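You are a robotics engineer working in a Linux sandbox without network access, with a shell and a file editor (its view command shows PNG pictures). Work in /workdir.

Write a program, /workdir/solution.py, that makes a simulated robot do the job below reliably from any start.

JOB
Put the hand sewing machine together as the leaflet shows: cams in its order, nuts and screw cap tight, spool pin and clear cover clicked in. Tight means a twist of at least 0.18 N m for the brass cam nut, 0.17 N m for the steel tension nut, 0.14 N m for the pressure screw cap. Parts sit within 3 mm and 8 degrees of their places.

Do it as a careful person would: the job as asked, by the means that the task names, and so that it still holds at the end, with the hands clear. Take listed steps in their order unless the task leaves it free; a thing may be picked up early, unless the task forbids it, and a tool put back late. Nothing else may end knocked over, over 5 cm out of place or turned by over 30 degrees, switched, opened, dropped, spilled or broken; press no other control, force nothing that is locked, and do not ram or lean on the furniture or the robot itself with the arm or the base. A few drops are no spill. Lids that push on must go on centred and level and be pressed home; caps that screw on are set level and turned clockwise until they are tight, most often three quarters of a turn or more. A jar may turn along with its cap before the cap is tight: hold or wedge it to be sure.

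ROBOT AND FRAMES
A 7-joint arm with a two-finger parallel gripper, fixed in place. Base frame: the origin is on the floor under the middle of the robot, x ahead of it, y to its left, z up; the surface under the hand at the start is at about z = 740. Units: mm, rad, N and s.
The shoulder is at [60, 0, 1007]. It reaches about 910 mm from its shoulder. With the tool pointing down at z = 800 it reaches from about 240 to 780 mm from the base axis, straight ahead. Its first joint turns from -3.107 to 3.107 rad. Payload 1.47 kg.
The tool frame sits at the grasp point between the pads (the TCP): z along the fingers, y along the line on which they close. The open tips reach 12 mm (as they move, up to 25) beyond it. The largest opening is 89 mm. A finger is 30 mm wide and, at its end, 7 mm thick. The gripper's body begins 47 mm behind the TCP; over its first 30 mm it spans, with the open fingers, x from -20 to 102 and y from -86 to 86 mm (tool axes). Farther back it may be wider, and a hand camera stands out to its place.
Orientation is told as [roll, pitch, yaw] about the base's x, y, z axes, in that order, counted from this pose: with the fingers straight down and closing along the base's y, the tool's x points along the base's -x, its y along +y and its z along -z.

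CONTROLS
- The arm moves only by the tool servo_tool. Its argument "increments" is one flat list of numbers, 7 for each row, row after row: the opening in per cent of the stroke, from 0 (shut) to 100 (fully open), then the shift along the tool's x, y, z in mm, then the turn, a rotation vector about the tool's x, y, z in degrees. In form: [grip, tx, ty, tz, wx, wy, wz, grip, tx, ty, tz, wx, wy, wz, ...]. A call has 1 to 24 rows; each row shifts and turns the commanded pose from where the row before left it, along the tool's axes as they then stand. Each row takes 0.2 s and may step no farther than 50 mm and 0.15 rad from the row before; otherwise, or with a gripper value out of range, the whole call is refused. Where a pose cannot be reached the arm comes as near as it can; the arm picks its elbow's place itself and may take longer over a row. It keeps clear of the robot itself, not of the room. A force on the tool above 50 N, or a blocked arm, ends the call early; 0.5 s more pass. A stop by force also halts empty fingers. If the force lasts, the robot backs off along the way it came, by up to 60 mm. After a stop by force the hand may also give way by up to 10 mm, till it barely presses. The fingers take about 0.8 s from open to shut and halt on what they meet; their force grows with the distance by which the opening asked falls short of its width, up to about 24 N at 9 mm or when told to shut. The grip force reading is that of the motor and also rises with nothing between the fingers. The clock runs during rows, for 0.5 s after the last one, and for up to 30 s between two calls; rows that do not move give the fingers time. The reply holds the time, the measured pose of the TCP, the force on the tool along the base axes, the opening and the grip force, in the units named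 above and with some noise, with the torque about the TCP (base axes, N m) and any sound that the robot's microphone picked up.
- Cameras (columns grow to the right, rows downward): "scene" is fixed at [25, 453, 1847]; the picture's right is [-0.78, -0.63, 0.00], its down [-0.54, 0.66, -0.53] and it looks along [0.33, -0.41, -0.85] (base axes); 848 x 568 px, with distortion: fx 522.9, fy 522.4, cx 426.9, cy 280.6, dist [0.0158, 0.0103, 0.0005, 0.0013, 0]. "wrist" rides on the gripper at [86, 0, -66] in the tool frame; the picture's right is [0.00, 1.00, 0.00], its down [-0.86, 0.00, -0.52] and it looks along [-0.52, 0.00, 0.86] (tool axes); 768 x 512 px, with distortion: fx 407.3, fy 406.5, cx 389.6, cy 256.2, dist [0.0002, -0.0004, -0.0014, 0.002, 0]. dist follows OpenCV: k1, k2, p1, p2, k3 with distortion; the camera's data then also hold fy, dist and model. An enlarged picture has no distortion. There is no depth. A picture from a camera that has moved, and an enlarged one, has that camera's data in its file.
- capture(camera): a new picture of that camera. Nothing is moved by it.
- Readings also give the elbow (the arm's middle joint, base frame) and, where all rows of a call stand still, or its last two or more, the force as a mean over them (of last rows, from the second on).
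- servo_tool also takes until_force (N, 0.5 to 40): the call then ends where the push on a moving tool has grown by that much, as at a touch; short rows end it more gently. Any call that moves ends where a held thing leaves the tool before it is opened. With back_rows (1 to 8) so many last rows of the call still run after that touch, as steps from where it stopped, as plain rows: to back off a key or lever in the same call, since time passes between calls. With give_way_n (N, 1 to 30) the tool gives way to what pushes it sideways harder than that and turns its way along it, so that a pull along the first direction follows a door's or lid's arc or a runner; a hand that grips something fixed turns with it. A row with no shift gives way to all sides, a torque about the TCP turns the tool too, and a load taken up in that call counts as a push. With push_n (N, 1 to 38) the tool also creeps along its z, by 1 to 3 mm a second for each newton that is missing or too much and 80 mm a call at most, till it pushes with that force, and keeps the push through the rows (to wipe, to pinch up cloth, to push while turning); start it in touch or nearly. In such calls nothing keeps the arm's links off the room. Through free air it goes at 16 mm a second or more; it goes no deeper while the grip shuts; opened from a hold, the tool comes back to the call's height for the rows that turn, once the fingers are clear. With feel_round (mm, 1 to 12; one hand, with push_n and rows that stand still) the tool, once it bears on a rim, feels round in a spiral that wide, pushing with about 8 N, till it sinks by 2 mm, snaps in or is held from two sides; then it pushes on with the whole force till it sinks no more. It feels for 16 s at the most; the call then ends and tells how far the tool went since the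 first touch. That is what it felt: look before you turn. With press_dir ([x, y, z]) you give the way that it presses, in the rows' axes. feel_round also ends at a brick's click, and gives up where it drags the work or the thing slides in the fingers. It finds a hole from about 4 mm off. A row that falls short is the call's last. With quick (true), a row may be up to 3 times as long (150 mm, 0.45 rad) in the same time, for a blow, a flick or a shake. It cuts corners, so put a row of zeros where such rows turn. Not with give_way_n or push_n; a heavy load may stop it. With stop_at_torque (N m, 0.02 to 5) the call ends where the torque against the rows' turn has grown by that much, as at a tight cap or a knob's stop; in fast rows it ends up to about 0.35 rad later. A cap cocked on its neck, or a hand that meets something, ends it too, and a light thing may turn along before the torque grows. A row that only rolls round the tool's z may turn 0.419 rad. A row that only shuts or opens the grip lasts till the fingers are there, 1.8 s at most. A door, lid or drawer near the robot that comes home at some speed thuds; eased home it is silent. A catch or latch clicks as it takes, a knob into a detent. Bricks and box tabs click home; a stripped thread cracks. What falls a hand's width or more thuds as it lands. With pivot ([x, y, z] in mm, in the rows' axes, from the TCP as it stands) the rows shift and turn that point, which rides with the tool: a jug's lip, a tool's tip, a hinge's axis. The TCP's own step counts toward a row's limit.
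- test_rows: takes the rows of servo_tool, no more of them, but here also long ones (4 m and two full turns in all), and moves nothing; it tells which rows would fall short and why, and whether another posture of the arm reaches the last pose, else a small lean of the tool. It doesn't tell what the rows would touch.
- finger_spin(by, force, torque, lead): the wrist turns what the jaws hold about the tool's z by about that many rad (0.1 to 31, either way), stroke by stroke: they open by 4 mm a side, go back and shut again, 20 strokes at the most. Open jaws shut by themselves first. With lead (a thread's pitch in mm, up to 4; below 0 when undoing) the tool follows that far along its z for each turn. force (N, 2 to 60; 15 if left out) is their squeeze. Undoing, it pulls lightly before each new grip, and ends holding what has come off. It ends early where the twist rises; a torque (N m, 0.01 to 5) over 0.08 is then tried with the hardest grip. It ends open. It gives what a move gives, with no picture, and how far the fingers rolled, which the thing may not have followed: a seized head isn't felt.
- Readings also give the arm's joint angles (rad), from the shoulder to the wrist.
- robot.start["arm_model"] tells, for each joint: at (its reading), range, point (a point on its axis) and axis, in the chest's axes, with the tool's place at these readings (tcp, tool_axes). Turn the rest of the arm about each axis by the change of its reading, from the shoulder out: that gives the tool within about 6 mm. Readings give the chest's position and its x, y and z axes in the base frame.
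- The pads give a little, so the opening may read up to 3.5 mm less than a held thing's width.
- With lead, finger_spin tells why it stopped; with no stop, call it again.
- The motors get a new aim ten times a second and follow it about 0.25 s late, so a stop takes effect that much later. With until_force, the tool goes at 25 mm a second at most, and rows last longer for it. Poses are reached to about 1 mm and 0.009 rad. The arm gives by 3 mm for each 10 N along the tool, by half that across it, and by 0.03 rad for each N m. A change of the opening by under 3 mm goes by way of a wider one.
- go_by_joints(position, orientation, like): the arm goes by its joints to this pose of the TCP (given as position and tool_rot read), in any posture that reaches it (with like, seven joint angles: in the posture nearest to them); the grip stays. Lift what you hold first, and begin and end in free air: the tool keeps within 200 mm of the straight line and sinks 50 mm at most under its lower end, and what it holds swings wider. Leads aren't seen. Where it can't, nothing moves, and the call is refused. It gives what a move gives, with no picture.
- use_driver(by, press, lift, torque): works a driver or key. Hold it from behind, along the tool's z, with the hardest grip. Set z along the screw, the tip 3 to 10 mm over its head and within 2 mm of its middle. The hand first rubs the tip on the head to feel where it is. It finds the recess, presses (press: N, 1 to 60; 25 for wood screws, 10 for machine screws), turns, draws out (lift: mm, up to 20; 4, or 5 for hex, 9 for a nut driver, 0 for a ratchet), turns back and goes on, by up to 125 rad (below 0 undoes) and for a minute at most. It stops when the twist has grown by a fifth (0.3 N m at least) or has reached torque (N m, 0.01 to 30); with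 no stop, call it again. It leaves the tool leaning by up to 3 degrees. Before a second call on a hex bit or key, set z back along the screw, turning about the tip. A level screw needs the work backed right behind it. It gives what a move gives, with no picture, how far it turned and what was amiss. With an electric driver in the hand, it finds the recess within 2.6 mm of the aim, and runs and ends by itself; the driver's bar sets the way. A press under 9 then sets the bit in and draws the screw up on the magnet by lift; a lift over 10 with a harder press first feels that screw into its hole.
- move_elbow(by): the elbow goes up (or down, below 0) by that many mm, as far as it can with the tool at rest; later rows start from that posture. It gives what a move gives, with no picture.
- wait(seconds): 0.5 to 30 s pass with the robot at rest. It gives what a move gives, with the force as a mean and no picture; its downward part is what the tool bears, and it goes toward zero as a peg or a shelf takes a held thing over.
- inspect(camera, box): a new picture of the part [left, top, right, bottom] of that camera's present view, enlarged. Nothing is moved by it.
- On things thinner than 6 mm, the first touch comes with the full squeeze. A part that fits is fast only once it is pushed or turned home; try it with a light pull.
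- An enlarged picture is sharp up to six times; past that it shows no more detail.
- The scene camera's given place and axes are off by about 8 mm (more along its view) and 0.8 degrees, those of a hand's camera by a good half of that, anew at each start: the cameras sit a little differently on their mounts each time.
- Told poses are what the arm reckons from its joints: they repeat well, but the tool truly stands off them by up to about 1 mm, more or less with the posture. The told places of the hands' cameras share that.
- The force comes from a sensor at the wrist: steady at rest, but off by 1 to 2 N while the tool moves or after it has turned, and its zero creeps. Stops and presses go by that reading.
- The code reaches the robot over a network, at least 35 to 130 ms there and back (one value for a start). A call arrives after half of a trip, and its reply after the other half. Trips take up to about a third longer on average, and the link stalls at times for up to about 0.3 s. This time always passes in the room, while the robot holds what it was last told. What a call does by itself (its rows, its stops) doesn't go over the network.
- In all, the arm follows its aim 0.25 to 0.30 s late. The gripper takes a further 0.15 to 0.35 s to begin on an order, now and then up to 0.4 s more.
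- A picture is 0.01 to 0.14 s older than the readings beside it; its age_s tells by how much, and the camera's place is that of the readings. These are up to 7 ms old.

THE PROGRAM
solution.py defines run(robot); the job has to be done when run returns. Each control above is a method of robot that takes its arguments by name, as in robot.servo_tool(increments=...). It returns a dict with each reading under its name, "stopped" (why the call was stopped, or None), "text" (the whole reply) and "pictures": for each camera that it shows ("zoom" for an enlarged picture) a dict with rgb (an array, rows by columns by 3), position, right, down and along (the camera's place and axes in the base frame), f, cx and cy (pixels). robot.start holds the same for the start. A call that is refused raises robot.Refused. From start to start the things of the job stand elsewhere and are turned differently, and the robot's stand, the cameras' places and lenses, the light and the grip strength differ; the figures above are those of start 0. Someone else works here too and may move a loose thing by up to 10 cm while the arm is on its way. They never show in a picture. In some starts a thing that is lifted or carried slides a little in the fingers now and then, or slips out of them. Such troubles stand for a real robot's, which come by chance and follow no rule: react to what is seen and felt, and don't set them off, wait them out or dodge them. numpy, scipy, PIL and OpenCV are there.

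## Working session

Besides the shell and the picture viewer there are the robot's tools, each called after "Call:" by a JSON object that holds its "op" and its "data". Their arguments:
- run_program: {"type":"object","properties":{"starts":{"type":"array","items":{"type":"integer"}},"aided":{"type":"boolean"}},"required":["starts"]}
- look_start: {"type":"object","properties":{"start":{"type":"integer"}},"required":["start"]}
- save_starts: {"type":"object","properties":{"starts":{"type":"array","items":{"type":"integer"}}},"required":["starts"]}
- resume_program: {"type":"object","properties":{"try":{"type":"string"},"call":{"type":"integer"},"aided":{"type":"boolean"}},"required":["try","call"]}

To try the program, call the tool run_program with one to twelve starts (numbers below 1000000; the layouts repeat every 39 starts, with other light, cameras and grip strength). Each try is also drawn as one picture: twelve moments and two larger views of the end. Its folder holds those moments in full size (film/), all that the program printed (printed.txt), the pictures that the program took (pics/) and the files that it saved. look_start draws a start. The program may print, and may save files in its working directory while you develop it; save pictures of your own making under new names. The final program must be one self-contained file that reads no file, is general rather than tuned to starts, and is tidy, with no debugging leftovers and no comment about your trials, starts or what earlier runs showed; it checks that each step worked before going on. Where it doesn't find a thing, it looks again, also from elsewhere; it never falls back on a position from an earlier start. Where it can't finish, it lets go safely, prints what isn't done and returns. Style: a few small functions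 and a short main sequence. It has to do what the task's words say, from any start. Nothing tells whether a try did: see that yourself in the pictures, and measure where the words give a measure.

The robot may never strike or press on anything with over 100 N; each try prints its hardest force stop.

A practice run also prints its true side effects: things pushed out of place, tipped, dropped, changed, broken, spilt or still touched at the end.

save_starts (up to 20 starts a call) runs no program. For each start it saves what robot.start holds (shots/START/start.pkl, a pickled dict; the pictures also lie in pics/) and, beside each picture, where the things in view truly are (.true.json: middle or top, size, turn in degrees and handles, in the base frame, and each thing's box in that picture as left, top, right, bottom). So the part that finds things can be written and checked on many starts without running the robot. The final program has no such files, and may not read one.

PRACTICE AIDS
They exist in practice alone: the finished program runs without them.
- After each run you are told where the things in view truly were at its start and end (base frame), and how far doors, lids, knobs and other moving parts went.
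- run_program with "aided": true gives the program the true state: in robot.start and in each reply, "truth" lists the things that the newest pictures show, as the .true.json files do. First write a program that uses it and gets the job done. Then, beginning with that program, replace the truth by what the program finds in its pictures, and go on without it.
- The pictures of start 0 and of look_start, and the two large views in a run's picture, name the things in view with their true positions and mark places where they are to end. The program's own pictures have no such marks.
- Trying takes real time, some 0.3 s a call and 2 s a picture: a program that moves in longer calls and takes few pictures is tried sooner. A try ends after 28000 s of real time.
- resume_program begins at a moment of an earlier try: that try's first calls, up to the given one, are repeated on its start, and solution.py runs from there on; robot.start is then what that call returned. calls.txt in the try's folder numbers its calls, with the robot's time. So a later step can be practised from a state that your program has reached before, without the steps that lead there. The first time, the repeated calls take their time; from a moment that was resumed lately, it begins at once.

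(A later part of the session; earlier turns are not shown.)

View /workdir/v/m0.jpg

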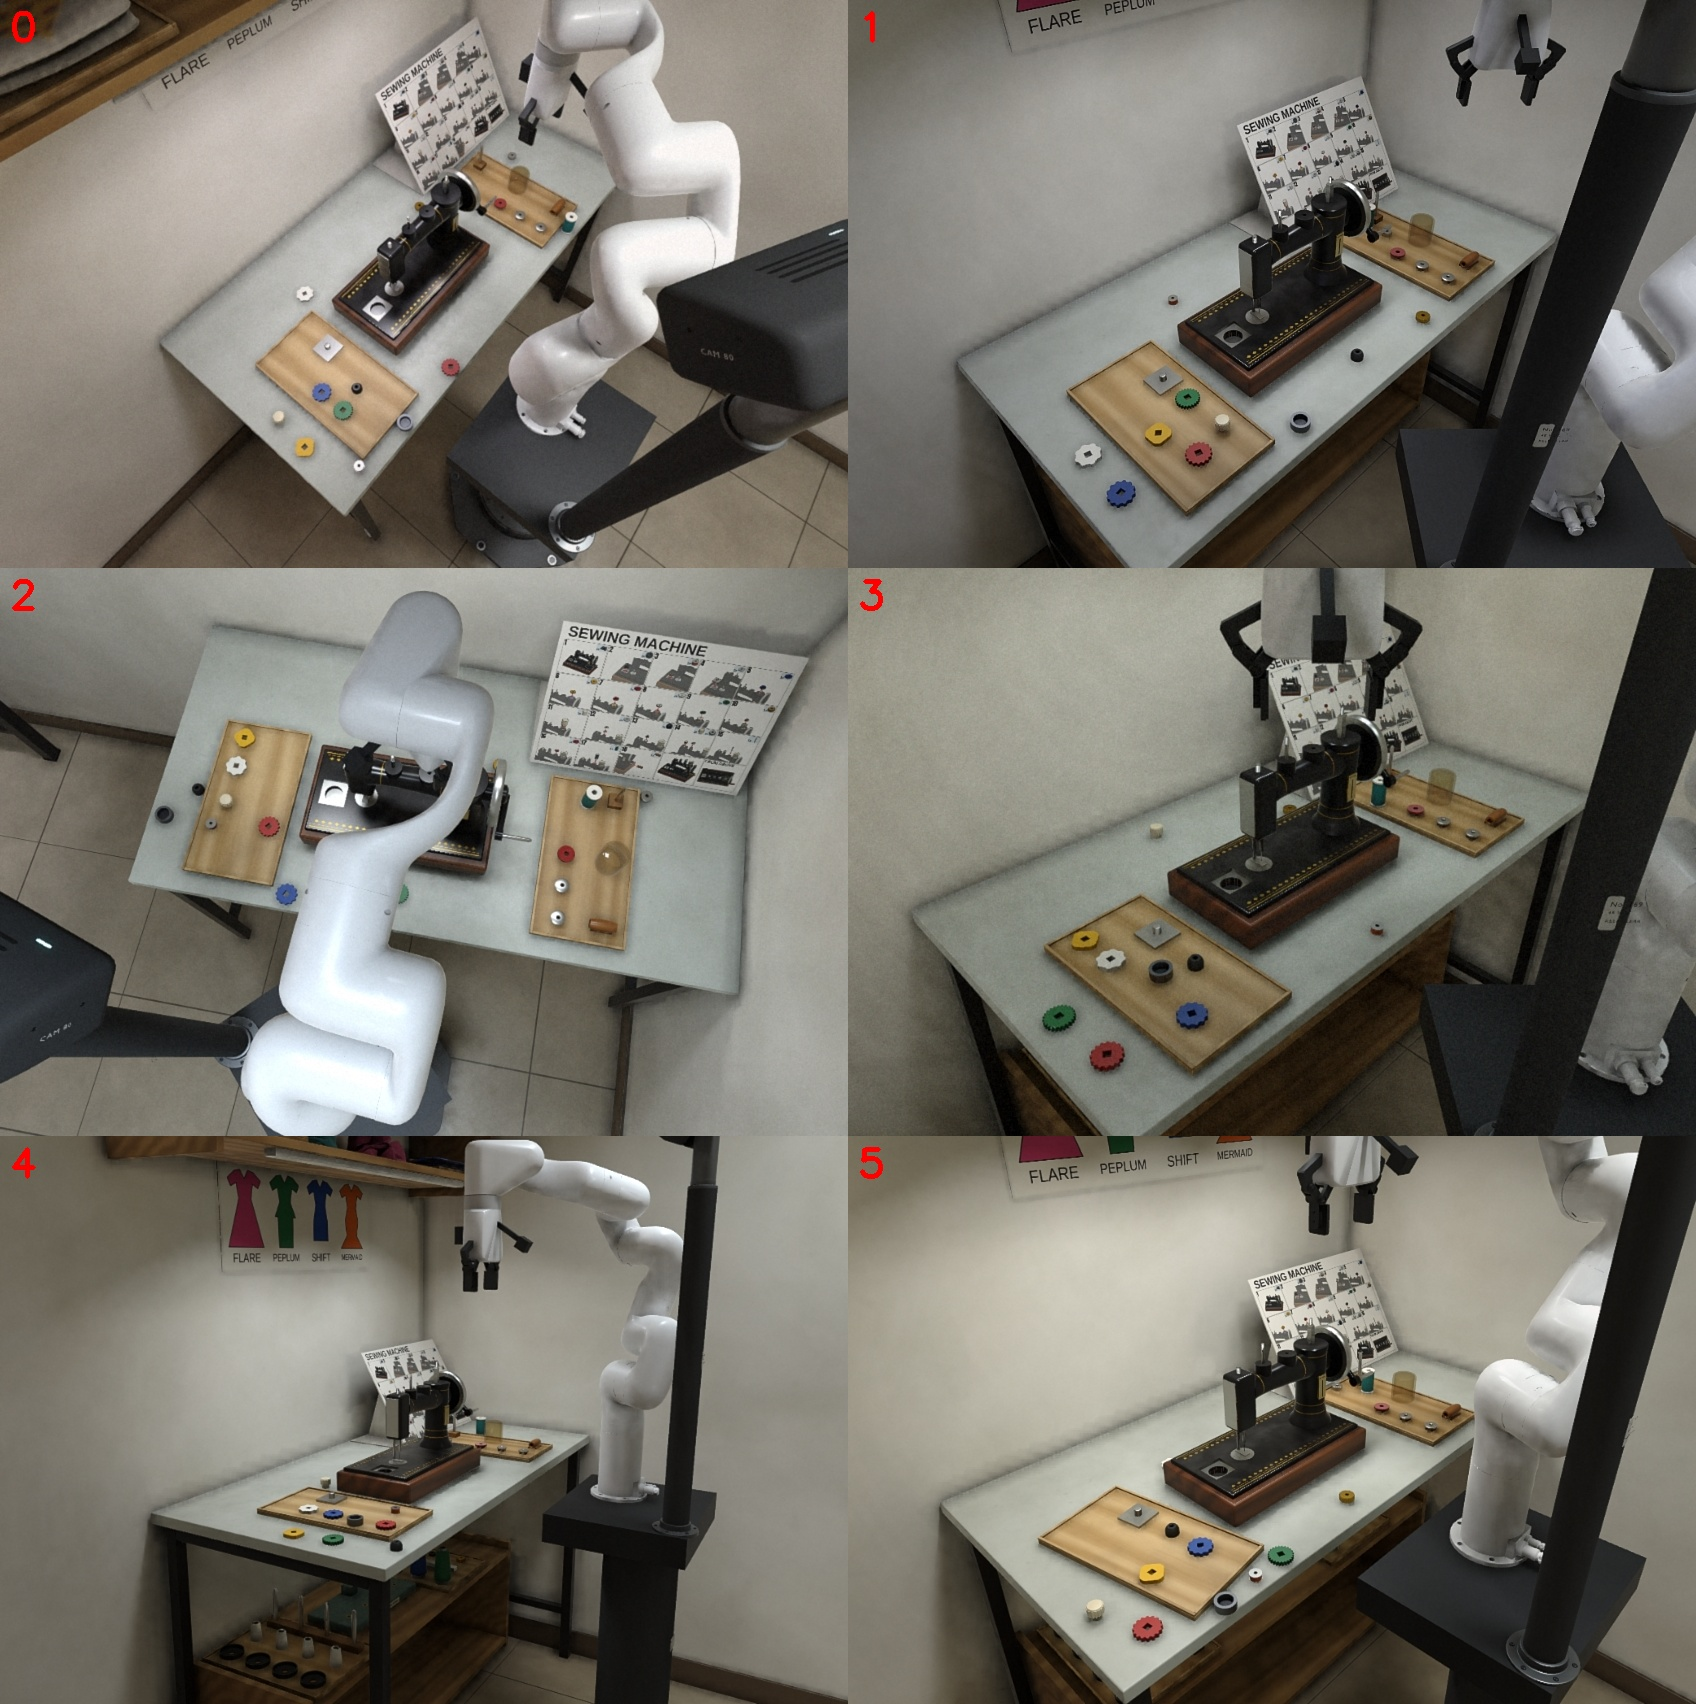

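```bash
cd /workdir; python3 -c "
import json, collections
D=collections.defaultdict(list)
for s in range(40):
    t=json.load(open(f'shots/{s}/pics/000_scene.true.json'))
    if s==0: print(t.keys())
    for th in t['things']:
        D[th['name']].append((s,th['centre'],th['yaw'],th['tilt'],th['size'],th['foot_top_z']))
        if set(th)-{'name','centre','size','yaw','tilt','foot_top_z','box'}: print(th)
for n,l in D.items():
    print(n,len(l),set(tuple(x[4]) for x in l), set(x[3] for x in l), set(tuple(x[5]) for x in l))
    print('   ',' '.join(f'{s}:({c[0]:.0f},{c[1]:.0f}|{y:.0f})' for s,c,y,t,_,_ in l[:40]))
"
```

```text
dict_keys(['time_s', 'things'])
bobbin case 40 {(34.0, 34.0, 15.0)} {0} {(740.0, 755.0), (749.0, 764.0)}
    0:(272,218|106) 1:(172,377|180) 2:(-3,629|46) 3:(168,582|-39) 4:(461,488|-143) 5:(264,395|27) 6:(150,347|-99) 7:(612,130|-122) 8:(61,451|-124) 9:(273,145|-125) 10:(53,667|-149) 11:(242,258|166) 12:(321,280|110) 13:(270,343|150) 14:(345,145|-100) 15:(312,323|158) 16:(142,564|-150) 17:(291,279|-39) 18:(380,317|-99) 19:(358,470|-148) 20:(237,308|160) 21:(489,426|24) 22:(623,218|-85) 23:(309,254|-55) 24:(268,343|169) 25:(324,347|143) 26:(362,440|-167) 27:(398,433|124) 28:(310,522|142) 29:(270,309|-18) 30:(412,479|26) 31:(350,406|114) 32:(321,367|127) 33:(273,465|24) 34:(329,287|158) 35:(376,486|-112) 36:(259,135|-23) 37:(206,293|179) 38:(287,120|-40) 39:(272,218|106)
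orange bobbin 40 {(21.0, 20.0, 12.0)} {0} {(740.0, 751.0), (749.0, 760.0)}
    0:(288,344|146) 1:(492,627|-22) 2:(65,556|116) 3:(280,267|-157) 4:(427,388|-17) 5:(276,323|17) 6:(-53,505|39) 7:(304,347|-137) 8:(191,790|-122) 9:(323,276|119) 10:(187,374|-101) 11:(427,402|-130) 12:(375,100|172) 13:(629,207|123) 14:(531,237|-157) 15:(629,204|-38) 16:(312,248|-21) 17:(494,377|138) 18:(270,346|119) 19:(678,187|22) 20:(392,437|1) 21:(382,341|-17) 22:(466,329|-33) 23:(251,4|138) 24:(450,385|-14) 25:(282,319|-121) 26:(464,402|-123) 27:(290,266|153) 28:(284,215|34) 29:(450,349|59) 30:(327,471|15) 31:(341,343|-122) 32:(738,298|11) 33:(595,145|-38) 34:(214,415|75) 35:(300,109|-168) 36:(443,475|178) 37:(70,613|174) 38:(333,330|122) 39:(288,344|146)
bobbin cover plate 40 {(50.0, 50.0, 18.0)} {0} {(740.0, 758.0), (749.0, 767.0)}
    0:(519,198|-90) 1:(262,613|-45) 2:(436,592|-74) 3:(256,601|-43) 4:(591,390|-89) 5:(526,362|-78) 6:(29,627|30) 7:(469,198|-90) 8:(227,578|-45) 9:(416,289|-70) 10:(166,666|93) 11:(482,402|-91) 12:(569,298|-90) 13:(332,445|180) 14:(697,146|104) 15:(302,83|6) 16:(175,631|-112) 17:(728,176|0) 18:(519,248|-90) 19:(552,292|-90) 20:(469,398|-90) 21:(561,242|-90) 22:(519,348|-90) 23:(697,56|-39) 24:(469,298|-90) 25:(526,362|-78) 26:(334,246|-90) 27:(469,248|-90) 28:(448,341|103) 29:(519,198|-90) 30:(500,302|-83) 31:(469,298|-90) 32:(702,199|-76) 33:(469,298|-90) 34:(469,298|-90) 35:(708,179|-119) 36:(426,408|30) 37:(399,628|159) 38:(540,244|-88) 39:(519,198|-90)
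blue stitch cam 40 {(41.0, 41.0, 8.0)} {0} {(749.0, 757.0), (740.0, 748.0)}
    0:(455,282|-90) 1:(43,645|147) 2:(113,354|-157) 3:(90,531|-157) 4:(526,473|-89) 5:(382,343|53) 6:(332,692|-115) 7:(370,301|69) 8:(54,659|-148) 9:(457,378|-121) 10:(-43,701|-141) 11:(374,495|12) 12:(446,378|-143) 13:(457,502|46) 14:(525,333|-90) 15:(721,97|-9) 16:(-5,670|40) 17:(425,406|-10) 18:(463,405|-62) 19:(488,376|-90) 20:(400,494|-7) 21:(300,435|83) 22:(418,425|71) 23:(396,331|-78) 24:(399,283|32) 25:(421,531|25) 26:(516,562|-51) 27:(364,312|-72) 28:(455,432|-90) 29:(375,380|67) 30:(467,402|-15) 31:(685,141|59) 32:(330,241|-39) 33:(236,229|-70) 34:(382,350|-93) 35:(493,478|98) 36:(354,420|100) 37:(111,544|-143) 38:(274,410|90) 39:(455,282|-90)
yellow stitch cam 40 {(41.0, 41.0, 8.0)} {0} {(749.0, 757.0), (740.0, 748.0)}
    0:(401,386|176) 1:(144,604|94) 2:(213,682|-45) 3:(238,705|-43) 4:(543,582|132) 5:(387,434|-174) 6:(142,753|-45) 7:(533,282|-90) 8:(142,592|79) 9:(583,282|-90) 10:(193,802|-44) 11:(576,296|64) 12:(633,382|-90) 13:(583,432|-90) 14:(349,423|-19) 15:(467,351|-177) 16:(43,732|62) 17:(583,432|-90) 18:(374,415|108) 19:(616,376|-90) 20:(644,250|-144) 21:(625,326|-90) 22:(429,525|-140) 23:(312,432|157) 24:(533,382|-90) 25:(759,256|-1) 26:(633,482|-90) 27:(533,332|-90) 28:(644,218|-125) 29:(583,282|-90) 30:(633,382|-90) 31:(533,382|-90) 32:(633,432|-90) 33:(533,382|-90) 34:(672,123|70) 35:(583,382|-90) 36:(679,208|-55) 37:(188,716|-45) 38:(344,271|-78) 39:(401,386|176)
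red stitch cam 40 {(41.0, 41.0, 8.0)} {0} {(749.0, 757.0), (740.0, 748.0)}
    0:(274,57|40) 1:(106,536|118) 2:(156,488|98) 3:(30,630|-81) 4:(398,472|-89) 5:(310,499|-170) 6:(-39,572|-45) 7:(418,372|-76) 8:(171,499|170) 9:(345,376|-144) 10:(16,616|-44) 11:(235,322|144) 12:(368,477|-105) 13:(280,519|144) 14:(397,332|-90) 15:(397,281|17) 16:(-47,571|-26) 17:(457,531|-27) 18:(318,258|-92) 19:(360,376|-90) 20:(348,577|151) 21:(297,12|-65) 22:(400,345|16) 23:(226,185|26) 24:(281,477|135) 25:(301,511|50) 26:(346,578|57) 27:(243,23|-21) 28:(340,337|-102) 29:(424,284|172) 30:(401,305|-157) 31:(289,292|12) 32:(448,532|132) 33:(424,460|-114) 34:(253,476|-76) 35:(327,382|-90) 36:(277,482|-90) 37:(-83,553|-53) 38:(447,408|17) 39:(274,57|40)
white stitch cam 40 {(41.0, 41.0, 8.0)} {0} {(749.0, 757.0), (740.0, 748.0)}
    0:(668,129|-24) 1:(111,709|35) 2:(168,637|-45) 3:(195,658|-43) 4:(590,474|-89) 5:(627,214|-14) 6:(-118,616|-24) 7:(385,207|52) 8:(83,546|41) 9:(629,91|-129) 10:(355,674|-125) 11:(358,417|140) 12:(448,285|-147) 13:(704,214|9) 14:(589,333|-90) 15:(380,482|-37) 16:(573,645|-106) 17:(386,327|-133) 18:(519,332|-90) 19:(489,478|34) 20:(402,376|-68) 21:(561,326|-90) 22:(317,344|-58) 23:(433,413|-7) 24:(695,133|-75) 25:(395,313|-74) 26:(569,482|-90) 27:(469,332|-90) 28:(519,432|-90) 29:(656,70|129) 30:(534,490|88) 31:(424,369|31) 32:(479,440|81) 33:(355,474|102) 34:(469,382|-90) 35:(349,284|151) 36:(361,564|74) 37:(143,670|-45) 38:(537,328|-88) 39:(668,129|-24)
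green stitch cam 40 {(41.0, 41.0, 8.0)} {0} {(749.0, 757.0), (740.0, 748.0)}
    0:(391,282|-90) 1:(219,566|125) 2:(292,234|-133) 3:(93,705|-132) 4:(456,570|144) 5:(281,262|-111) 6:(-24,723|134) 7:(292,218|-13) 8:(-39,549|-42) 9:(456,176|99) 10:(31,741|149) 11:(293,508|143) 12:(469,473|-60) 13:(427,429|-127) 14:(461,332|-90) 15:(410,356|-96) 16:(84,532|61) 17:(271,199|67) 18:(391,229|-125) 19:(370,276|-106) 20:(301,504|-87) 21:(433,326|-90) 22:(279,499|134) 23:(334,318|-78) 24:(388,383|149) 25:(326,412|5) 26:(504,462|86) 27:(249,404|-142) 28:(391,432|-90) 29:(404,198|-34) 30:(798,122|140) 31:(365,483|-63) 32:(369,535|-80) 33:(357,385|94) 34:(304,375|48) 35:(403,371|-170) 36:(272,573|132) 37:(34,702|12) 38:(421,257|143) 39:(391,282|-90)
tension disc 80 {(28.0, 27.0, 5.0)} {0} {(756.0, 761.0)}
    0:(327,-398|-90) 0:(391,-398|-90) 1:(548,56|-45) 1:(593,101|-45) 2:(513,20|-45) 2:(558,66|-45) 3:(548,56|-45) 3:(593,101|-45) 4:(377,-198|-90) 4:(441,-198|-90) 5:(327,-248|-90) 5:(391,-248|-90) 6:(433,102|-47) 6:(479,146|-47) 7:(277,-398|-90) 7:(341,-398|-90) 8:(513,21|-45) 8:(558,66|-45) 9:(327,-398|-90) 9:(391,-398|-90) 10:(477,126|-45) 10:(523,172|-45) 11:(277,-198|-90) 11:(341,-198|-90) 12:(377,-291|-91) 12:(441,-292|-91) 13:(327,-248|-90) 13:(391,-248|-90) 14:(373,-375|-97) 14:(437,-383|-97) 15:(327,-298|-90) 15:(391,-298|-90) 16:(513,91|-45) 16:(558,136|-45) 17:(327,-248|-90) 17:(391,-248|-90) 18:(327,-348|-90) 18:(391,-348|-90) 19:(377,-298|-90) 19:(441,-298|-90)
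spring cup 40 {(24.0, 23.0, 16.0)} {0} {(740.0, 756.0), (749.0, 765.0)}
    0:(401,228|-7) 1:(329,268|143) 2:(79,641|93) 3:(189,537|131) 4:(331,542|118) 5:(447,350|107) 6:(147,626|-124) 7:(241,-72|38) 8:(509,605|118) 9:(271,321|-128) 10:(108,724|0) 11:(361,588|96) 12:(337,201|22) 13:(497,401|90) 14:(454,224|86) 15:(417,408|-18) 16:(148,392|146) 17:(326,71|72) 18:(725,47|-52) 19:(459,265|34) 20:(238,30|72) 21:(274,164|-96) 22:(758,150|53) 23:(251,399|-105) 24:(375,479|-136) 25:(327,74|144) 26:(310,329|10) 27:(296,323|-77) 28:(366,535|-55) 29:(348,197|179) 30:(377,-30|152) 31:(238,215|61) 32:(502,333|75) 33:(379,324|-67) 34:(447,466|-55) 35:(467,398|-150) 36:(429,577|113) 37:(20,414|79) 38:(271,346|139) 39:(401,228|-7)
red spool felt 40 {(33.0, 31.0, 5.0)} {0} {(756.0, 761.0)}
    0:(455,-398|-90) 1:(639,146|-45) 2:(603,111|-45) 3:(639,146|-45) 4:(505,-198|-90) 5:(455,-248|-90) 6:(526,190|-47) 7:(405,-398|-90) 8:(603,111|-45) 9:(455,-398|-90) 10:(568,217|-45) 11:(405,-198|-90) 12:(505,-293|-91) 13:(455,-248|-90) 14:(500,-391|-97) 15:(455,-298|-90) 16:(603,182|-45) 17:(455,-248|-90) 18:(455,-348|-90) 19:(505,-298|-90) 20:(406,-192|-90) 21:(448,-357|-87) 22:(440,-239|-89) 23:(405,-348|-90) 24:(405,-298|-90) 25:(455,-248|-90) 26:(505,-198|-90) 27:(407,-369|-89) 28:(455,-248|-90) 29:(455,-398|-90) 30:(498,-309|-92) 31:(405,-298|-90) 32:(505,-248|-90) 33:(388,-290|-88) 34:(405,-298|-90) 35:(456,-335|-96) 36:(401,-192|-89) 37:(568,146|-45) 38:(455,-348|-90) 39:(455,-398|-90)
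teal thread spool 38 {(30.0, 29.0, 56.0)} {0} {(749.0, 805.0), (740.0, 796.0)}
    0:(273,-446|131) 1:(759,199|37) 2:(709,172|-77) 3:(675,216|-8) 4:(584,-364|86) 5:(539,-307|173) 6:(730,162|-103) 7:(469,-482|-90) 8:(735,110|-129) 9:(565,-584|82) 10:(690,223|76) 12:(568,-378|-91) 13:(569,-440|-105) 14:(718,-214|78) 15:(545,-322|-8) 16:(712,183|-155) 18:(269,-284|6) 19:(616,-347|69) 20:(480,-171|149) 21:(516,-438|-87) 22:(585,-249|-13) 23:(531,-387|-93) 24:(490,-476|-108) 25:(335,-141|-77) 26:(343,-345|-91) 27:(540,-392|95) 28:(551,-245|-49) 29:(563,-591|-122) 30:(627,-328|1) 31:(484,-327|-15) 32:(599,-346|95) 33:(484,-317|-117) 34:(490,-449|91) 35:(534,-332|151) 36:(493,-377|-105) 37:(672,167|119) 38:(534,-527|-35) 39:(273,-446|131)
wooden crank handle 40 {(23.0, 22.0, 50.0)} {90} {(749.0, 772.0)}
    0:(327,-482|91) 1:(607,-4|135) 2:(572,-39|57) 3:(607,-4|135) 4:(377,-282|90) 5:(327,-332|90) 6:(490,41|132) 7:(277,-482|90) 8:(572,-39|135) 9:(327,-482|89) 10:(537,67|136) 11:(277,-282|90) 12:(376,-375|90) 13:(327,-332|24) 14:(363,-459|83) 15:(327,-382|91) 16:(572,32|136) 17:(327,-332|90) 18:(327,-432|-20) 19:(377,-382|92) 20:(278,-276|91) 21:(324,-447|93) 22:(313,-324|66) 23:(277,-432|86) 24:(277,-382|89) 25:(327,-332|91) 26:(377,-282|91) 27:(281,-456|91) 28:(327,-332|91) 29:(327,-482|90) 30:(368,-390|91) 31:(277,-382|91) 32:(377,-332|90) 33:(263,-379|93) 34:(277,-382|89) 35:(320,-406|84) 36:(275,-279|92) 37:(537,-4|62) 38:(327,-432|90) 39:(327,-482|91)
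brass cam nut 37 {(28.0, 27.0, 13.0)} {0, 2} {(749.0, 762.0), (740.0, 753.0), (749.0, 763.0)}
    0:(624,-260|11) 1:(433,128|-177) 2:(611,338|52) 3:(654,395|62) 5:(303,67|148) 6:(607,270|151) 7:(487,-424|80) 8:(799,95|136) 9:(537,-399|-93) 10:(586,427|16) 11:(480,-254|-121) 12:(627,-463|-6) 13:(277,-278|-54) 14:(598,-392|-178) 15:(271,-402|-44) 16:(838,144|150) 17:(653,-87|161) 18:(519,-348|-90) 19:(569,-298|-90) 20:(535,-351|20) 21:(564,-342|9) 22:(537,-213|-160) 23:(526,-318|-76) 25:(624,-77|-180) 26:(621,-364|1) 27:(577,-195|-53) 28:(604,-428|-81) 29:(546,-389|114) 30:(562,-311|-92) 31:(242,-17|72) 32:(621,-292|158) 33:(517,-490|143) 34:(499,-284|-60) 35:(272,-221|-109) 36:(701,25|-70) 37:(500,-46|26) 38:(526,-364|-19)
clear cam cover 40 {(54.0, 53.0, 61.0)} {0} {(740.0, 801.0), (749.0, 810.0)}
    0:(455,-482|-90) 1:(698,87|-45) 2:(663,51|-45) 3:(698,87|-45) 4:(505,-282|-90) 5:(455,-332|-90) 6:(583,129|-47) 7:(489,-594|95) 8:(663,52|-45) 9:(455,-482|-90) 10:(627,158|-45) 11:(479,-386|4) 12:(504,-377|-91) 13:(455,-332|-90) 14:(490,-474|-97) 15:(455,-382|-90) 16:(663,122|-45) 17:(455,-332|-90) 18:(587,-333|-124) 19:(598,-480|65) 20:(406,-276|-90) 21:(452,-441|-87) 22:(565,-426|17) 23:(499,-510|152) 24:(405,-382|-90) 25:(455,-332|-90) 26:(505,-282|-90) 27:(493,-463|95) 28:(455,-332|-90) 29:(455,-482|-90) 30:(496,-393|-92) 31:(405,-382|-90) 32:(621,-422|-138) 33:(391,-374|-88) 34:(405,-382|-90) 35:(447,-419|-96) 36:(403,-276|-89) 37:(627,87|-45) 38:(455,-432|-90) 39:(455,-482|-90)
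steel tension nut 4 {(25.0, 24.0, 13.0)} {0} {(749.0, 762.0), (740.0, 753.0)}
    4:(610,-197|-139) 11:(588,-62|20) 17:(547,-345|173) 39:(535,-575|-6)
pressure screw cap 1 {(25.0, 24.0, 24.0)} {0} {(749.0, 773.0)}
    24:(290,290|-151)
```

```bash
mkdir -p /workdir/dev; cd /workdir; cat > dev/lib0.py <<'EOF'
import numpy as np, cv2, time, os, pickle
from scipy.spatial.transform import Rotation as Rot

DOWN = np.diag([-1.0, 1.0, -1.0])

def orient(yaw=0.0, pitch=0.0, roll=0.0):
    return Rot.from_euler('z', yaw).as_matrix() @ Rot.from_euler('xy', [roll, pitch]).as_matrix() @ DOWN

class Arm:
    def __init__(self, robot):
        self.robot = robot
        self.take(robot.start)
        self.p = self.pos.copy(); self.R = self.rot.copy(); self.grip = 100.0
    def take(self, r):
        self.last = r
        if 'position' in r:
            self.pos = np.array(r['position'], float)
            self.rot = Rot.from_euler('xyz', r['tool_rot']).as_matrix() @ DOWN
        return r
    def rows(self, poses, step=45.0, turn=0.14):
        p, R = self.p, self.R; out = []
        for q, S, g in poses:
            rv = Rot.from_matrix(R.T @ S).as_rotvec()
            n = max(1, int(np.ceil(max(np.linalg.norm(q - p) / step, np.linalg.norm(rv) / turn))))
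            d = (q - p) / n; dR = Rot.from_rotvec(rv / n).as_matrix()
            for i in range(n):
                out.append([g, *(R.T @ d), *np.degrees(rv / n)])
                R = R @ dR
            p, R = q, S
        return out
    def move(self, p=None, R=None, grip=None, step=45.0, **kw):
        p = self.p if p is None else np.array(p, float); R = self.R if R is None else R
        if grip is not None: self.grip = grip
        rows = self.rows([(p, R, self.grip)], step)
        for i in range(0, len(rows), 24):
            r = self.take(self.robot.servo_tool(increments=[float(x) for row in rows[i:i+24] for x in row], **kw))
            if r['stopped']:
                print('STOP', r['stopped']); self.p, self.R = self.pos.copy(), self.rot.copy(); return r
        self.p, self.R = p, R
        return r
EOF
cat dev/lib0.py > solution.py; cat >> solution.py <<'EOF'
def run(robot):
    print(os.getcwd(), os.listdir('.'), os.path.exists('/workdir/dev'))
    a = Arm(robot)
    print(robot.start.get('truth'))
    r = a.move([420,-400,1100], orient(0,-0.5))
    print(r['text']); print(r.keys(), r['pictures'].keys())
    r = robot.capture(camera='wrist'); print(r['text'], r.keys())
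    r = robot.inspect(camera='wrist', box=[192,100,576,356]); print(r['text'], r.keys())
    print({k:v for k,v in r['pictures']['zoom'].items() if k!='rgb'}, r['pictures']['zoom']['rgb'].shape)
    r = robot.inspect(camera='scene', box=[370,10,520,190]); print(r['text'])
    print({k:v for k,v in r['pictures']['zoom'].items() if k!='rgb'}, r['pictures']['zoom']['rgb'].shape)
EOF
```

```text
(no output)
```

Call:
{"op": "run_program", "data": {"starts": [0], "aided": true}}

```text
start 0: the program ran to its end; ended at 2 s after 4 calls; force stops 0; side effects: none; picture: runs/003_start0/film.png
truly, at the start (base frame, mm): bobbin case middle [272.0, 218.0, 747.0], turned 106.0 degrees; orange bobbin middle [288.0, 344.0, 746.0], turned 146.0 degrees; bobbin cover plate middle [519.0, 198.0, 758.0], turned -90.0 degrees; blue stitch cam middle [455.0, 282.0, 753.0], turned -90.0 degrees; yellow stitch cam middle [401.0, 386.0, 744.0], turned 176.0 degrees; red stitch cam middle [274.0, 57.0, 744.0], turned 40.0 degrees; white stitch cam middle [668.0, 129.0, 744.0], turned -24.0 degrees; green stitch cam middle [391.0, 282.0, 753.0], turned -90.0 degrees; tension disc middle [327.0, -398.0, 758.0], turned -90.0 degrees; tension disc middle [391.0, -398.0, 758.0], turned -90.0 degrees; spring cup middle [401.0, 228.0, 757.0], turned -7.0 degrees; red spool felt middle [455.0, -398.0, 758.0], turned -90.0 degrees; teal thread spool middle [273.0, -446.0, 768.0], turned 131.0 degrees; wooden crank handle middle [327.0, -482.0, 761.0], turned 91.0 degrees; brass cam nut middle [624.0, -260.0, 747.0], turned 11.0 degrees; clear cam cover middle [455.0, -482.0, 779.0], turned -90.0 degrees
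truly, at the end (base frame, mm): bobbin case middle [272.0, 218.0, 747.0], turned 106.0 degrees; orange bobbin middle [288.0, 344.0, 746.0], turned 146.0 degrees; bobbin cover plate middle [519.0, 198.0, 758.0], turned -90.0 degrees; blue stitch cam middle [455.0, 282.0, 753.0], turned -90.0 degrees; yellow stitch cam middle [401.0, 386.0, 744.0], turned 176.0 degrees; red stitch cam middle [274.0, 57.0, 744.0], turned 40.0 degrees; white stitch cam middle [668.0, 129.0, 744.0], turned -24.0 degrees; green stitch cam middle [391.0, 282.0, 753.0], turned -90.0 degrees; tension disc middle [327.0, -398.0, 758.0], turned -90.0 degrees; tension disc middle [391.0, -398.0, 758.0], turned -90.0 degrees; spring cup middle [401.0, 228.0, 757.0], turned -7.0 degrees; red spool felt middle [455.0, -398.0, 758.0], turned -90.0 degrees; teal thread spool middle [273.0, -446.0, 768.0], turned 131.0 degrees; wooden crank handle middle [327.0, -482.0, 761.0], turned 91.0 degrees; brass cam nut middle [624.0, -260.0, 747.0], turned 11.0 degrees; clear cam cover middle [455.0, -482.0, 779.0], turned -90.0 degrees
t': 0, 'foot_top_z': [756.0, 761.0]}, {'name': 'tension disc', 'centre': [391.0, -398.0, 758.0], 'size': [28.0, 27.0, 5.0], 'yaw': -90.0, 'tilt': 0, 'foot_top_z': [756.0, 761.0]}, {'name': 'spring cup', 'centre': [401.0, 228.0, 757.0], 'size': [24.0, 23.0, 16.0], 'yaw': -7.0, 'tilt': 0, 'foot_top_z': [749.0, 765.0]}, {'name': 'red spool felt', 'centre': [455.0, -398.0, 758.0], 'size': [33.0, 31.0, 5.0], 'yaw': -90.0, 'tilt': 0, 'foot_top_z': [756.0, 761.0]}, {'name': 'teal thread spool', 'centre': [273.0, -446.0, 768.0], 'size': [30.0, 29.0, 56.0], 'yaw': 131.0, 'tilt': 0, 'foot_top_z': [740.0, 796.0]}, {'name': 'wooden crank handle', 'centre': [327.0, -482.0, 761.0], 'size':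 [23.0, 22.0, 50.0], 'yaw': 91.0, 'tilt': 90, 'foot_top_z': [749.0, 772.0]}, {'name': 'brass cam nut', 'centre': [624.0, -260.0, 747.0], 'size': [28.0, 27.0, 13.0], 'yaw': 11.0, 'tilt': 0, 'foot_top_z': [740.0, 753.0]}, {'name': 'clear cam cover', 'centre': [455.0, -482.0, 779.0], 'size': [54.0, 53.0, 61.0], 'yaw': -90.0, 'tilt': 0, 'foot_top_z': [749.0, 810.0]}]
time_s: 1.5
position: [419.9, -400.8, 1100.2]
tool_rot: [0.0, -0.492, 0.002]
wrist_force: [-1.3, -1.4, 0.8]
wrist_torque: [0.17, -0.14, 0.11]
gripper_width: 88.8
grip_force: 0.0
joint angles: [-0.49, -0.031, -0.496, 1.817, 0.438, 1.107, 2.004]
elbow: [80.9, -39.0, 1300.9]
joints allow a turn about the tool's z of: [1.047, -5.061]
chest position: [-0.0, -0.1, 1006.9]
chest axes: [[1.0, 0.0, 0.0], [0.0, 1.0, 0.0], [0.0, 0.0, 1.0]]
dict_keys(['stopped', 'text', 'time_s', 'position', 'tool_rot', 'wrist_force', 'wrist_torque', 'gripper_width', 'grip_force', 'joint angles', 'elbow', "joints allow a turn about the tool's z of", 'chest position', 'chest axes', 'truth', 'pictures']) dict_keys([])
taken dict_keys(['stopped', 'text', 'taken', 'truth', 'pictures'])
1.99 times; it has an f, cx and cy of its own dict_keys(['stopped', 'text', '1.99 times; it has an f, cx and cy of its own', 'truth', 'pictures'])
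{'position': array([ 313.8, -399.6, 1117.4]), 'right': array([ 2.0e-04,  1.0e+00, -2.8e-03]), 'down': array([0.5088, 0.0024, 0.8608]), 'along': array([ 0.8608, -0.0015, -0.5088]), 'f': 811.7, 'cx': 396.2, 'cy': 311.7, 'age_s': 0.023} (512, 768, 3)
3.19 times; it has an f, cx and cy of its own
{'position': array([  25.,  453., 1847.]), 'right': array([-0.7772, -0.6293,  0.    ]), 'down': array([-0.535 ,  0.6607, -0.5265]), 'along': array([ 0.3314, -0.4092, -0.8502]), 'f': 1668.2, 'cx': 366.6, 'cy': 860.6, 'age_s': 0.04} (572, 848, 3)
```

```bash
cd /workdir; ls -R runs/003_start0; head -c 300 runs/003_start0/printed.txt; cat runs/003_start0/calls.txt
```

```text
runs/003_start0:
calls.txt
film
film.png
pics
printed.txt
solution.py

runs/003_start0/film:
00_0s.png
01_0s.png
02_0s.png
03_0s.png
04_0s.png
05_0s.png
06_2s.png
07_2s.png
08_2s.png
09_2s.png
10_2s.png
11_2s.png

runs/003_start0/pics:
000_scene.json
000_scene.png
000_wrist.json
000_wrist.png
002_wrist.json
002_wrist.png
003_zoom.json
003_zoom.png
004_zoom.json
004_zoom.png
/workdir/runs/003_start0 ['.link', 'solution.py', 'printed.txt', 'pics'] True
[{'name': 'bobbin case', 'centre': [272.0, 218.0, 747.0], 'size': [34.0, 34.0, 15.0], 'yaw': 106.0, 'tilt': 0, 'foot_top_z': [740.0, 755.0]}, {'name': 'orange bobbin', 'centre': [288.0, 344.0, 746.0], 'size': [21.0, 20.0, 1 1.5 s servo_tool
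2 1.6 s capture
3 1.7 s inspect
4 2.0 s inspect
```

View /workdir/runs/003_start0/pics/002_wrist.png

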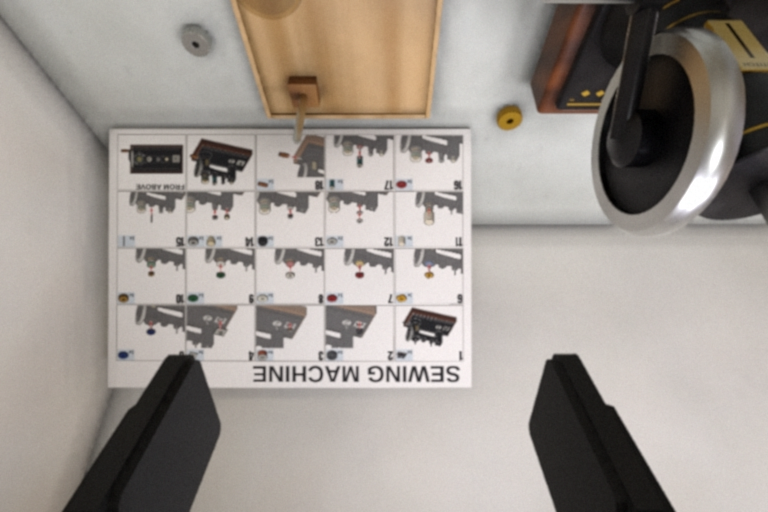

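View /workdir/runs/003_start0/pics/004_zoom.png

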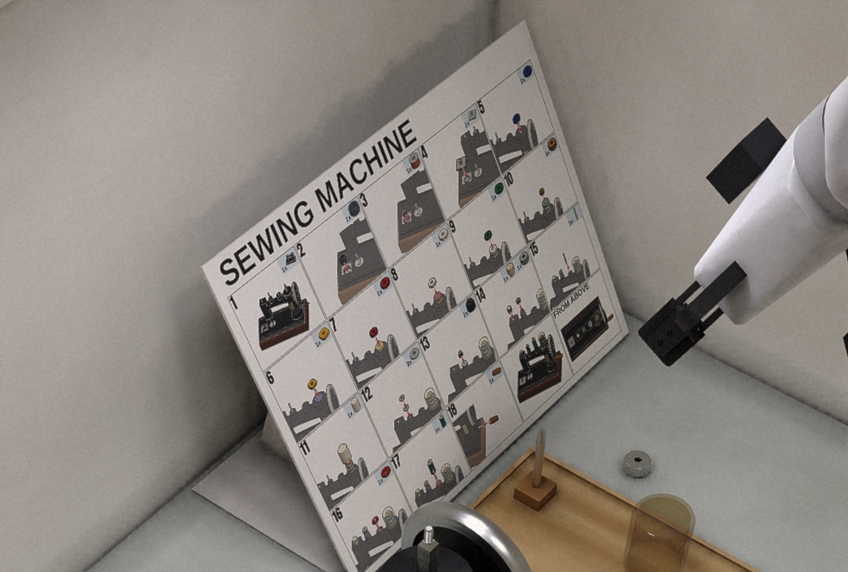

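View /workdir/runs/003_start0/film.png

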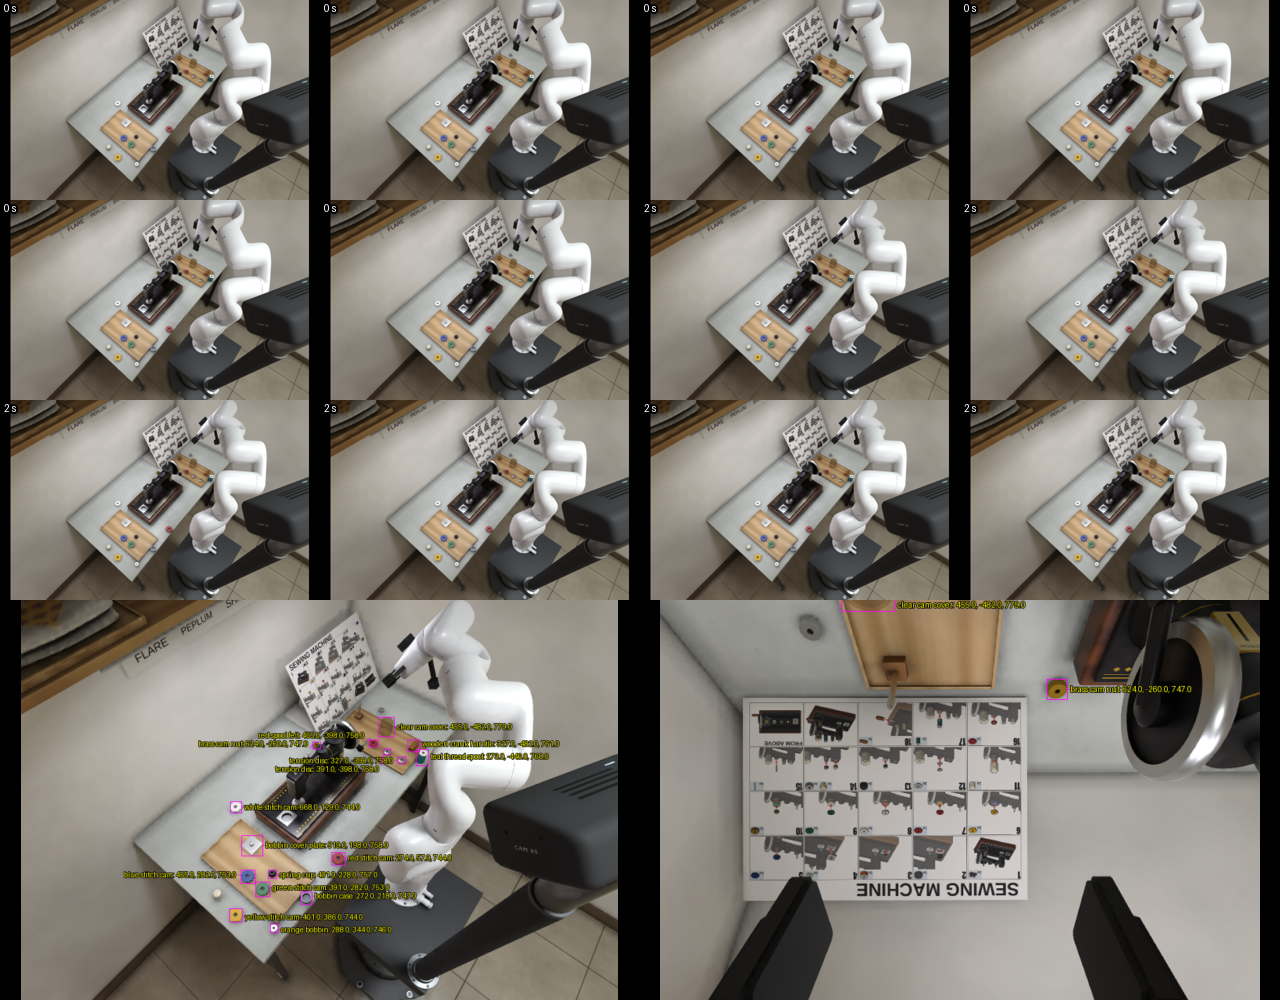

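```bash
cd /workdir; cat dev/lib0.py > solution.py; cat >> solution.py <<'EOF'
def run(robot):
    a = Arm(robot)
    r = a.move([420,-400,1100], orient(0,-0.5))
    for (x0,x1) in ((100,292),(285,477)):
        for (y0,y1) in ((125,253),(243,371)):
            robot.inspect(camera='wrist', box=[x0,y0,x1,y1])
    # machine from above at several places
    r = a.move([420,-200,1200], orient(0,0))
    for y in (-180,-60,60):
        a.move([480,y,1130], orient(0,0.25))
        robot.capture(camera='wrist')
    a.move([380,-50,1100], orient(0,-0.3))
    robot.capture(camera='wrist')
    for b in ([100,100,388,292],[380,100,668,292]):
        robot.inspect(camera='wrist', box=b)
    robot.inspect(camera='scene', box=[310,160,550,350])
EOF
cat > dev/mont.py <<'EOF'
import sys, cv2, numpy as np
# usage: mont.py out cols scale rot files...
out, cols, sc, rot = sys.argv[1], int(sys.argv[2]), float(sys.argv[3]), int(sys.argv[4])
ims=[]
for f in sys.argv[5:]:
    im=cv2.imread(f)
    if rot: im=im[::-1,::-1].copy()
    im=cv2.resize(im,None,fx=sc,fy=sc,interpolation=cv2.INTER_AREA if sc<1 else cv2.INTER_CUBIC)
    t='/'.join(f.split('/')[-3:]).replace('pics/','').replace('.png','').replace('.jpg','')
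    cv2.putText(im,t[-34:],(4,14),0,0.45,(0,0,0),3); cv2.putText(im,t[-34:],(4,14),0,0.45,(0,255,255),1)
    ims.append(im)
h=max(i.shape[0] for i in ims); w=max(i.shape[1] for i in ims)
rows=(len(ims)+cols-1)//cols
M=np.zeros((rows*h,cols*w,3),np.uint8)
for k,i in enumerate(ims): M[k//cols*h:k//cols*h+i.shape[0],k%cols*w:k%cols*w+i.shape[1]]=i
cv2.imwrite(out,M,[1,90])
EOF
```

```text
(no output)
```

Call:
{"op": "run_program", "data": {"starts": [0]}}

```text
start 0: the program ran to its end; ended at 13 s after 17 calls; force stops 0; side effects: none; picture: runs/004_start0/film.png
truly, at the start (base frame, mm): bobbin case middle [272.0, 218.0, 747.0], turned 106.0 degrees; orange bobbin middle [288.0, 344.0, 746.0], turned 146.0 degrees; bobbin cover plate middle [519.0, 198.0, 758.0], turned -90.0 degrees; blue stitch cam middle [455.0, 282.0, 753.0], turned -90.0 degrees; yellow stitch cam middle [401.0, 386.0, 744.0], turned 176.0 degrees; red stitch cam middle [274.0, 57.0, 744.0], turned 40.0 degrees; white stitch cam middle [668.0, 129.0, 744.0], turned -24.0 degrees; green stitch cam middle [391.0, 282.0, 753.0], turned -90.0 degrees; tension disc middle [327.0, -398.0, 758.0], turned -90.0 degrees; tension disc middle [391.0, -398.0, 758.0], turned -90.0 degrees; spring cup middle [401.0, 228.0, 757.0], turned -7.0 degrees; red spool felt middle [455.0, -398.0, 758.0], turned -90.0 degrees; teal thread spool middle [273.0, -446.0, 768.0], turned 131.0 degrees; wooden crank handle middle [327.0, -482.0, 761.0], turned 91.0 degrees; brass cam nut middle [624.0, -260.0, 747.0], turned 11.0 degrees; clear cam cover middle [455.0, -482.0, 779.0], turned -90.0 degrees
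truly, at the end (base frame, mm): bobbin case middle [272.0, 218.0, 747.0], turned 106.0 degrees; orange bobbin middle [288.0, 344.0, 746.0], turned 146.0 degrees; bobbin cover plate middle [519.0, 198.0, 758.0], turned -90.0 degrees; blue stitch cam middle [455.0, 282.0, 753.0], turned -90.0 degrees; yellow stitch cam middle [401.0, 386.0, 744.0], turned 176.0 degrees; red stitch cam middle [274.0, 57.0, 744.0], turned 40.0 degrees; white stitch cam middle [668.0, 129.0, 744.0], turned -24.0 degrees; green stitch cam middle [391.0, 282.0, 753.0], turned -90.0 degrees; tension disc middle [327.0, -398.0, 758.0], turned -90.0 degrees; tension disc middle [391.0, -398.0, 758.0], turned -90.0 degrees; spring cup middle [401.0, 228.0, 757.0], turned -7.0 degrees; red spool felt middle [455.0, -398.0, 758.0], turned -90.0 degrees; teal thread spool middle [273.0, -446.0, 768.0], turned 131.0 degrees; wooden crank handle middle [327.0, -482.0, 761.0], turned 91.0 degrees; brass cam nut middle [624.0, -260.0, 747.0], turned 11.0 degrees; pressure screw cap middle [485.0, 378.0, 752.0], turned -171.0 degrees
```

```bash
cd /workdir; ls runs/004_start0/pics/*.png; P=runs/004_start0/pics; python3 dev/mont.py v/a.jpg 2 1.2 1 $P/005_zoom.png $P/003_zoom.png $P/004_zoom.png $P/002_zoom.png
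```

```text
runs/004_start0/pics/000_scene.png
runs/004_start0/pics/000_wrist.png
runs/004_start0/pics/002_zoom.png
runs/004_start0/pics/003_zoom.png
runs/004_start0/pics/004_zoom.png
runs/004_start0/pics/005_zoom.png
runs/004_start0/pics/009_wrist.png
runs/004_start0/pics/011_wrist.png
runs/004_start0/pics/014_wrist.png
runs/004_start0/pics/016_wrist.png
runs/004_start0/pics/017_zoom.png
runs/004_start0/pics/018_zoom.png
runs/004_start0/pics/019_zoom.png
```

View /workdir/v/a.jpg

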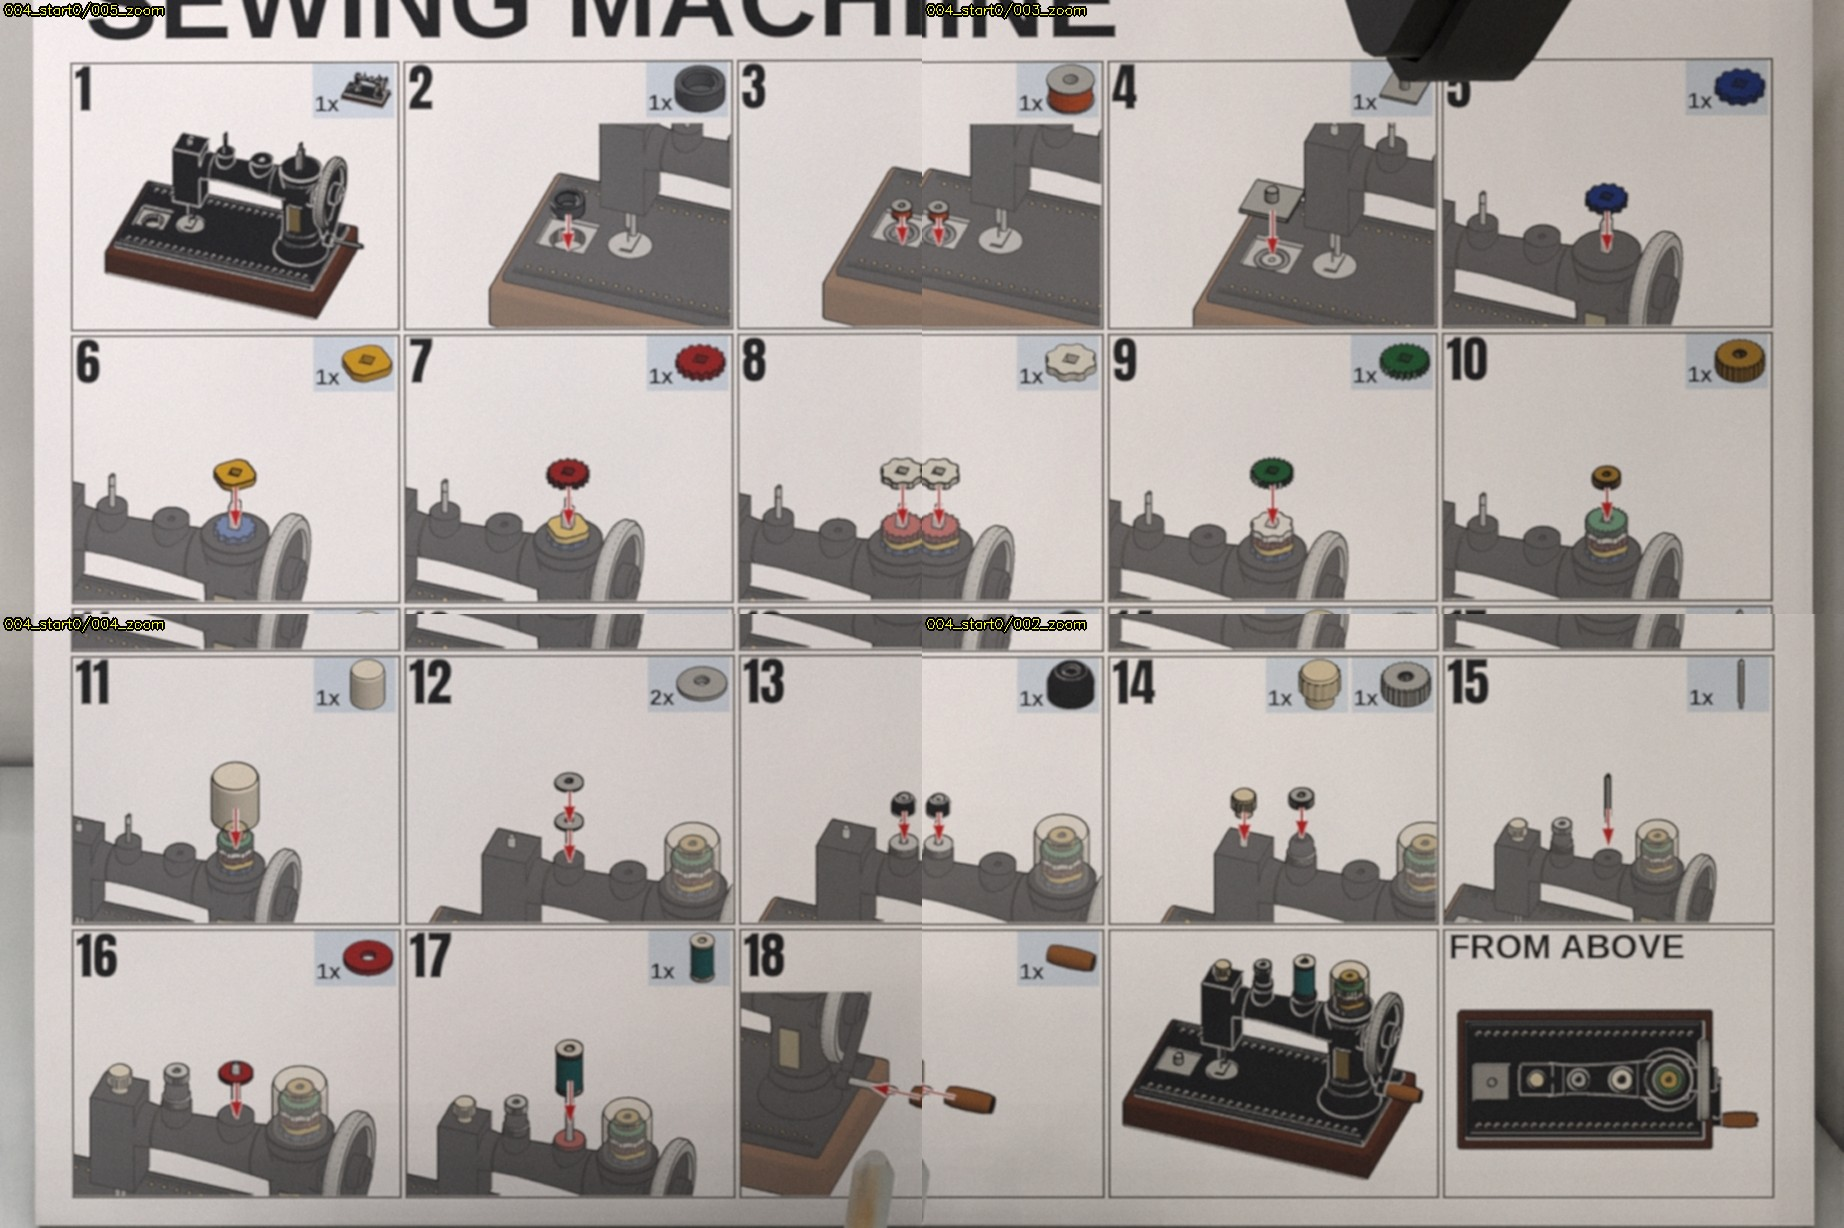

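```bash
cd /workdir; P=runs/004_start0/pics; python3 dev/mont.py v/a.jpg 2 1 1 $P/009_wrist.png $P/011_wrist.png $P/014_wrist.png $P/016_wrist.png $P/017_zoom.png $P/018_zoom.png
```

```text
(no output)
```

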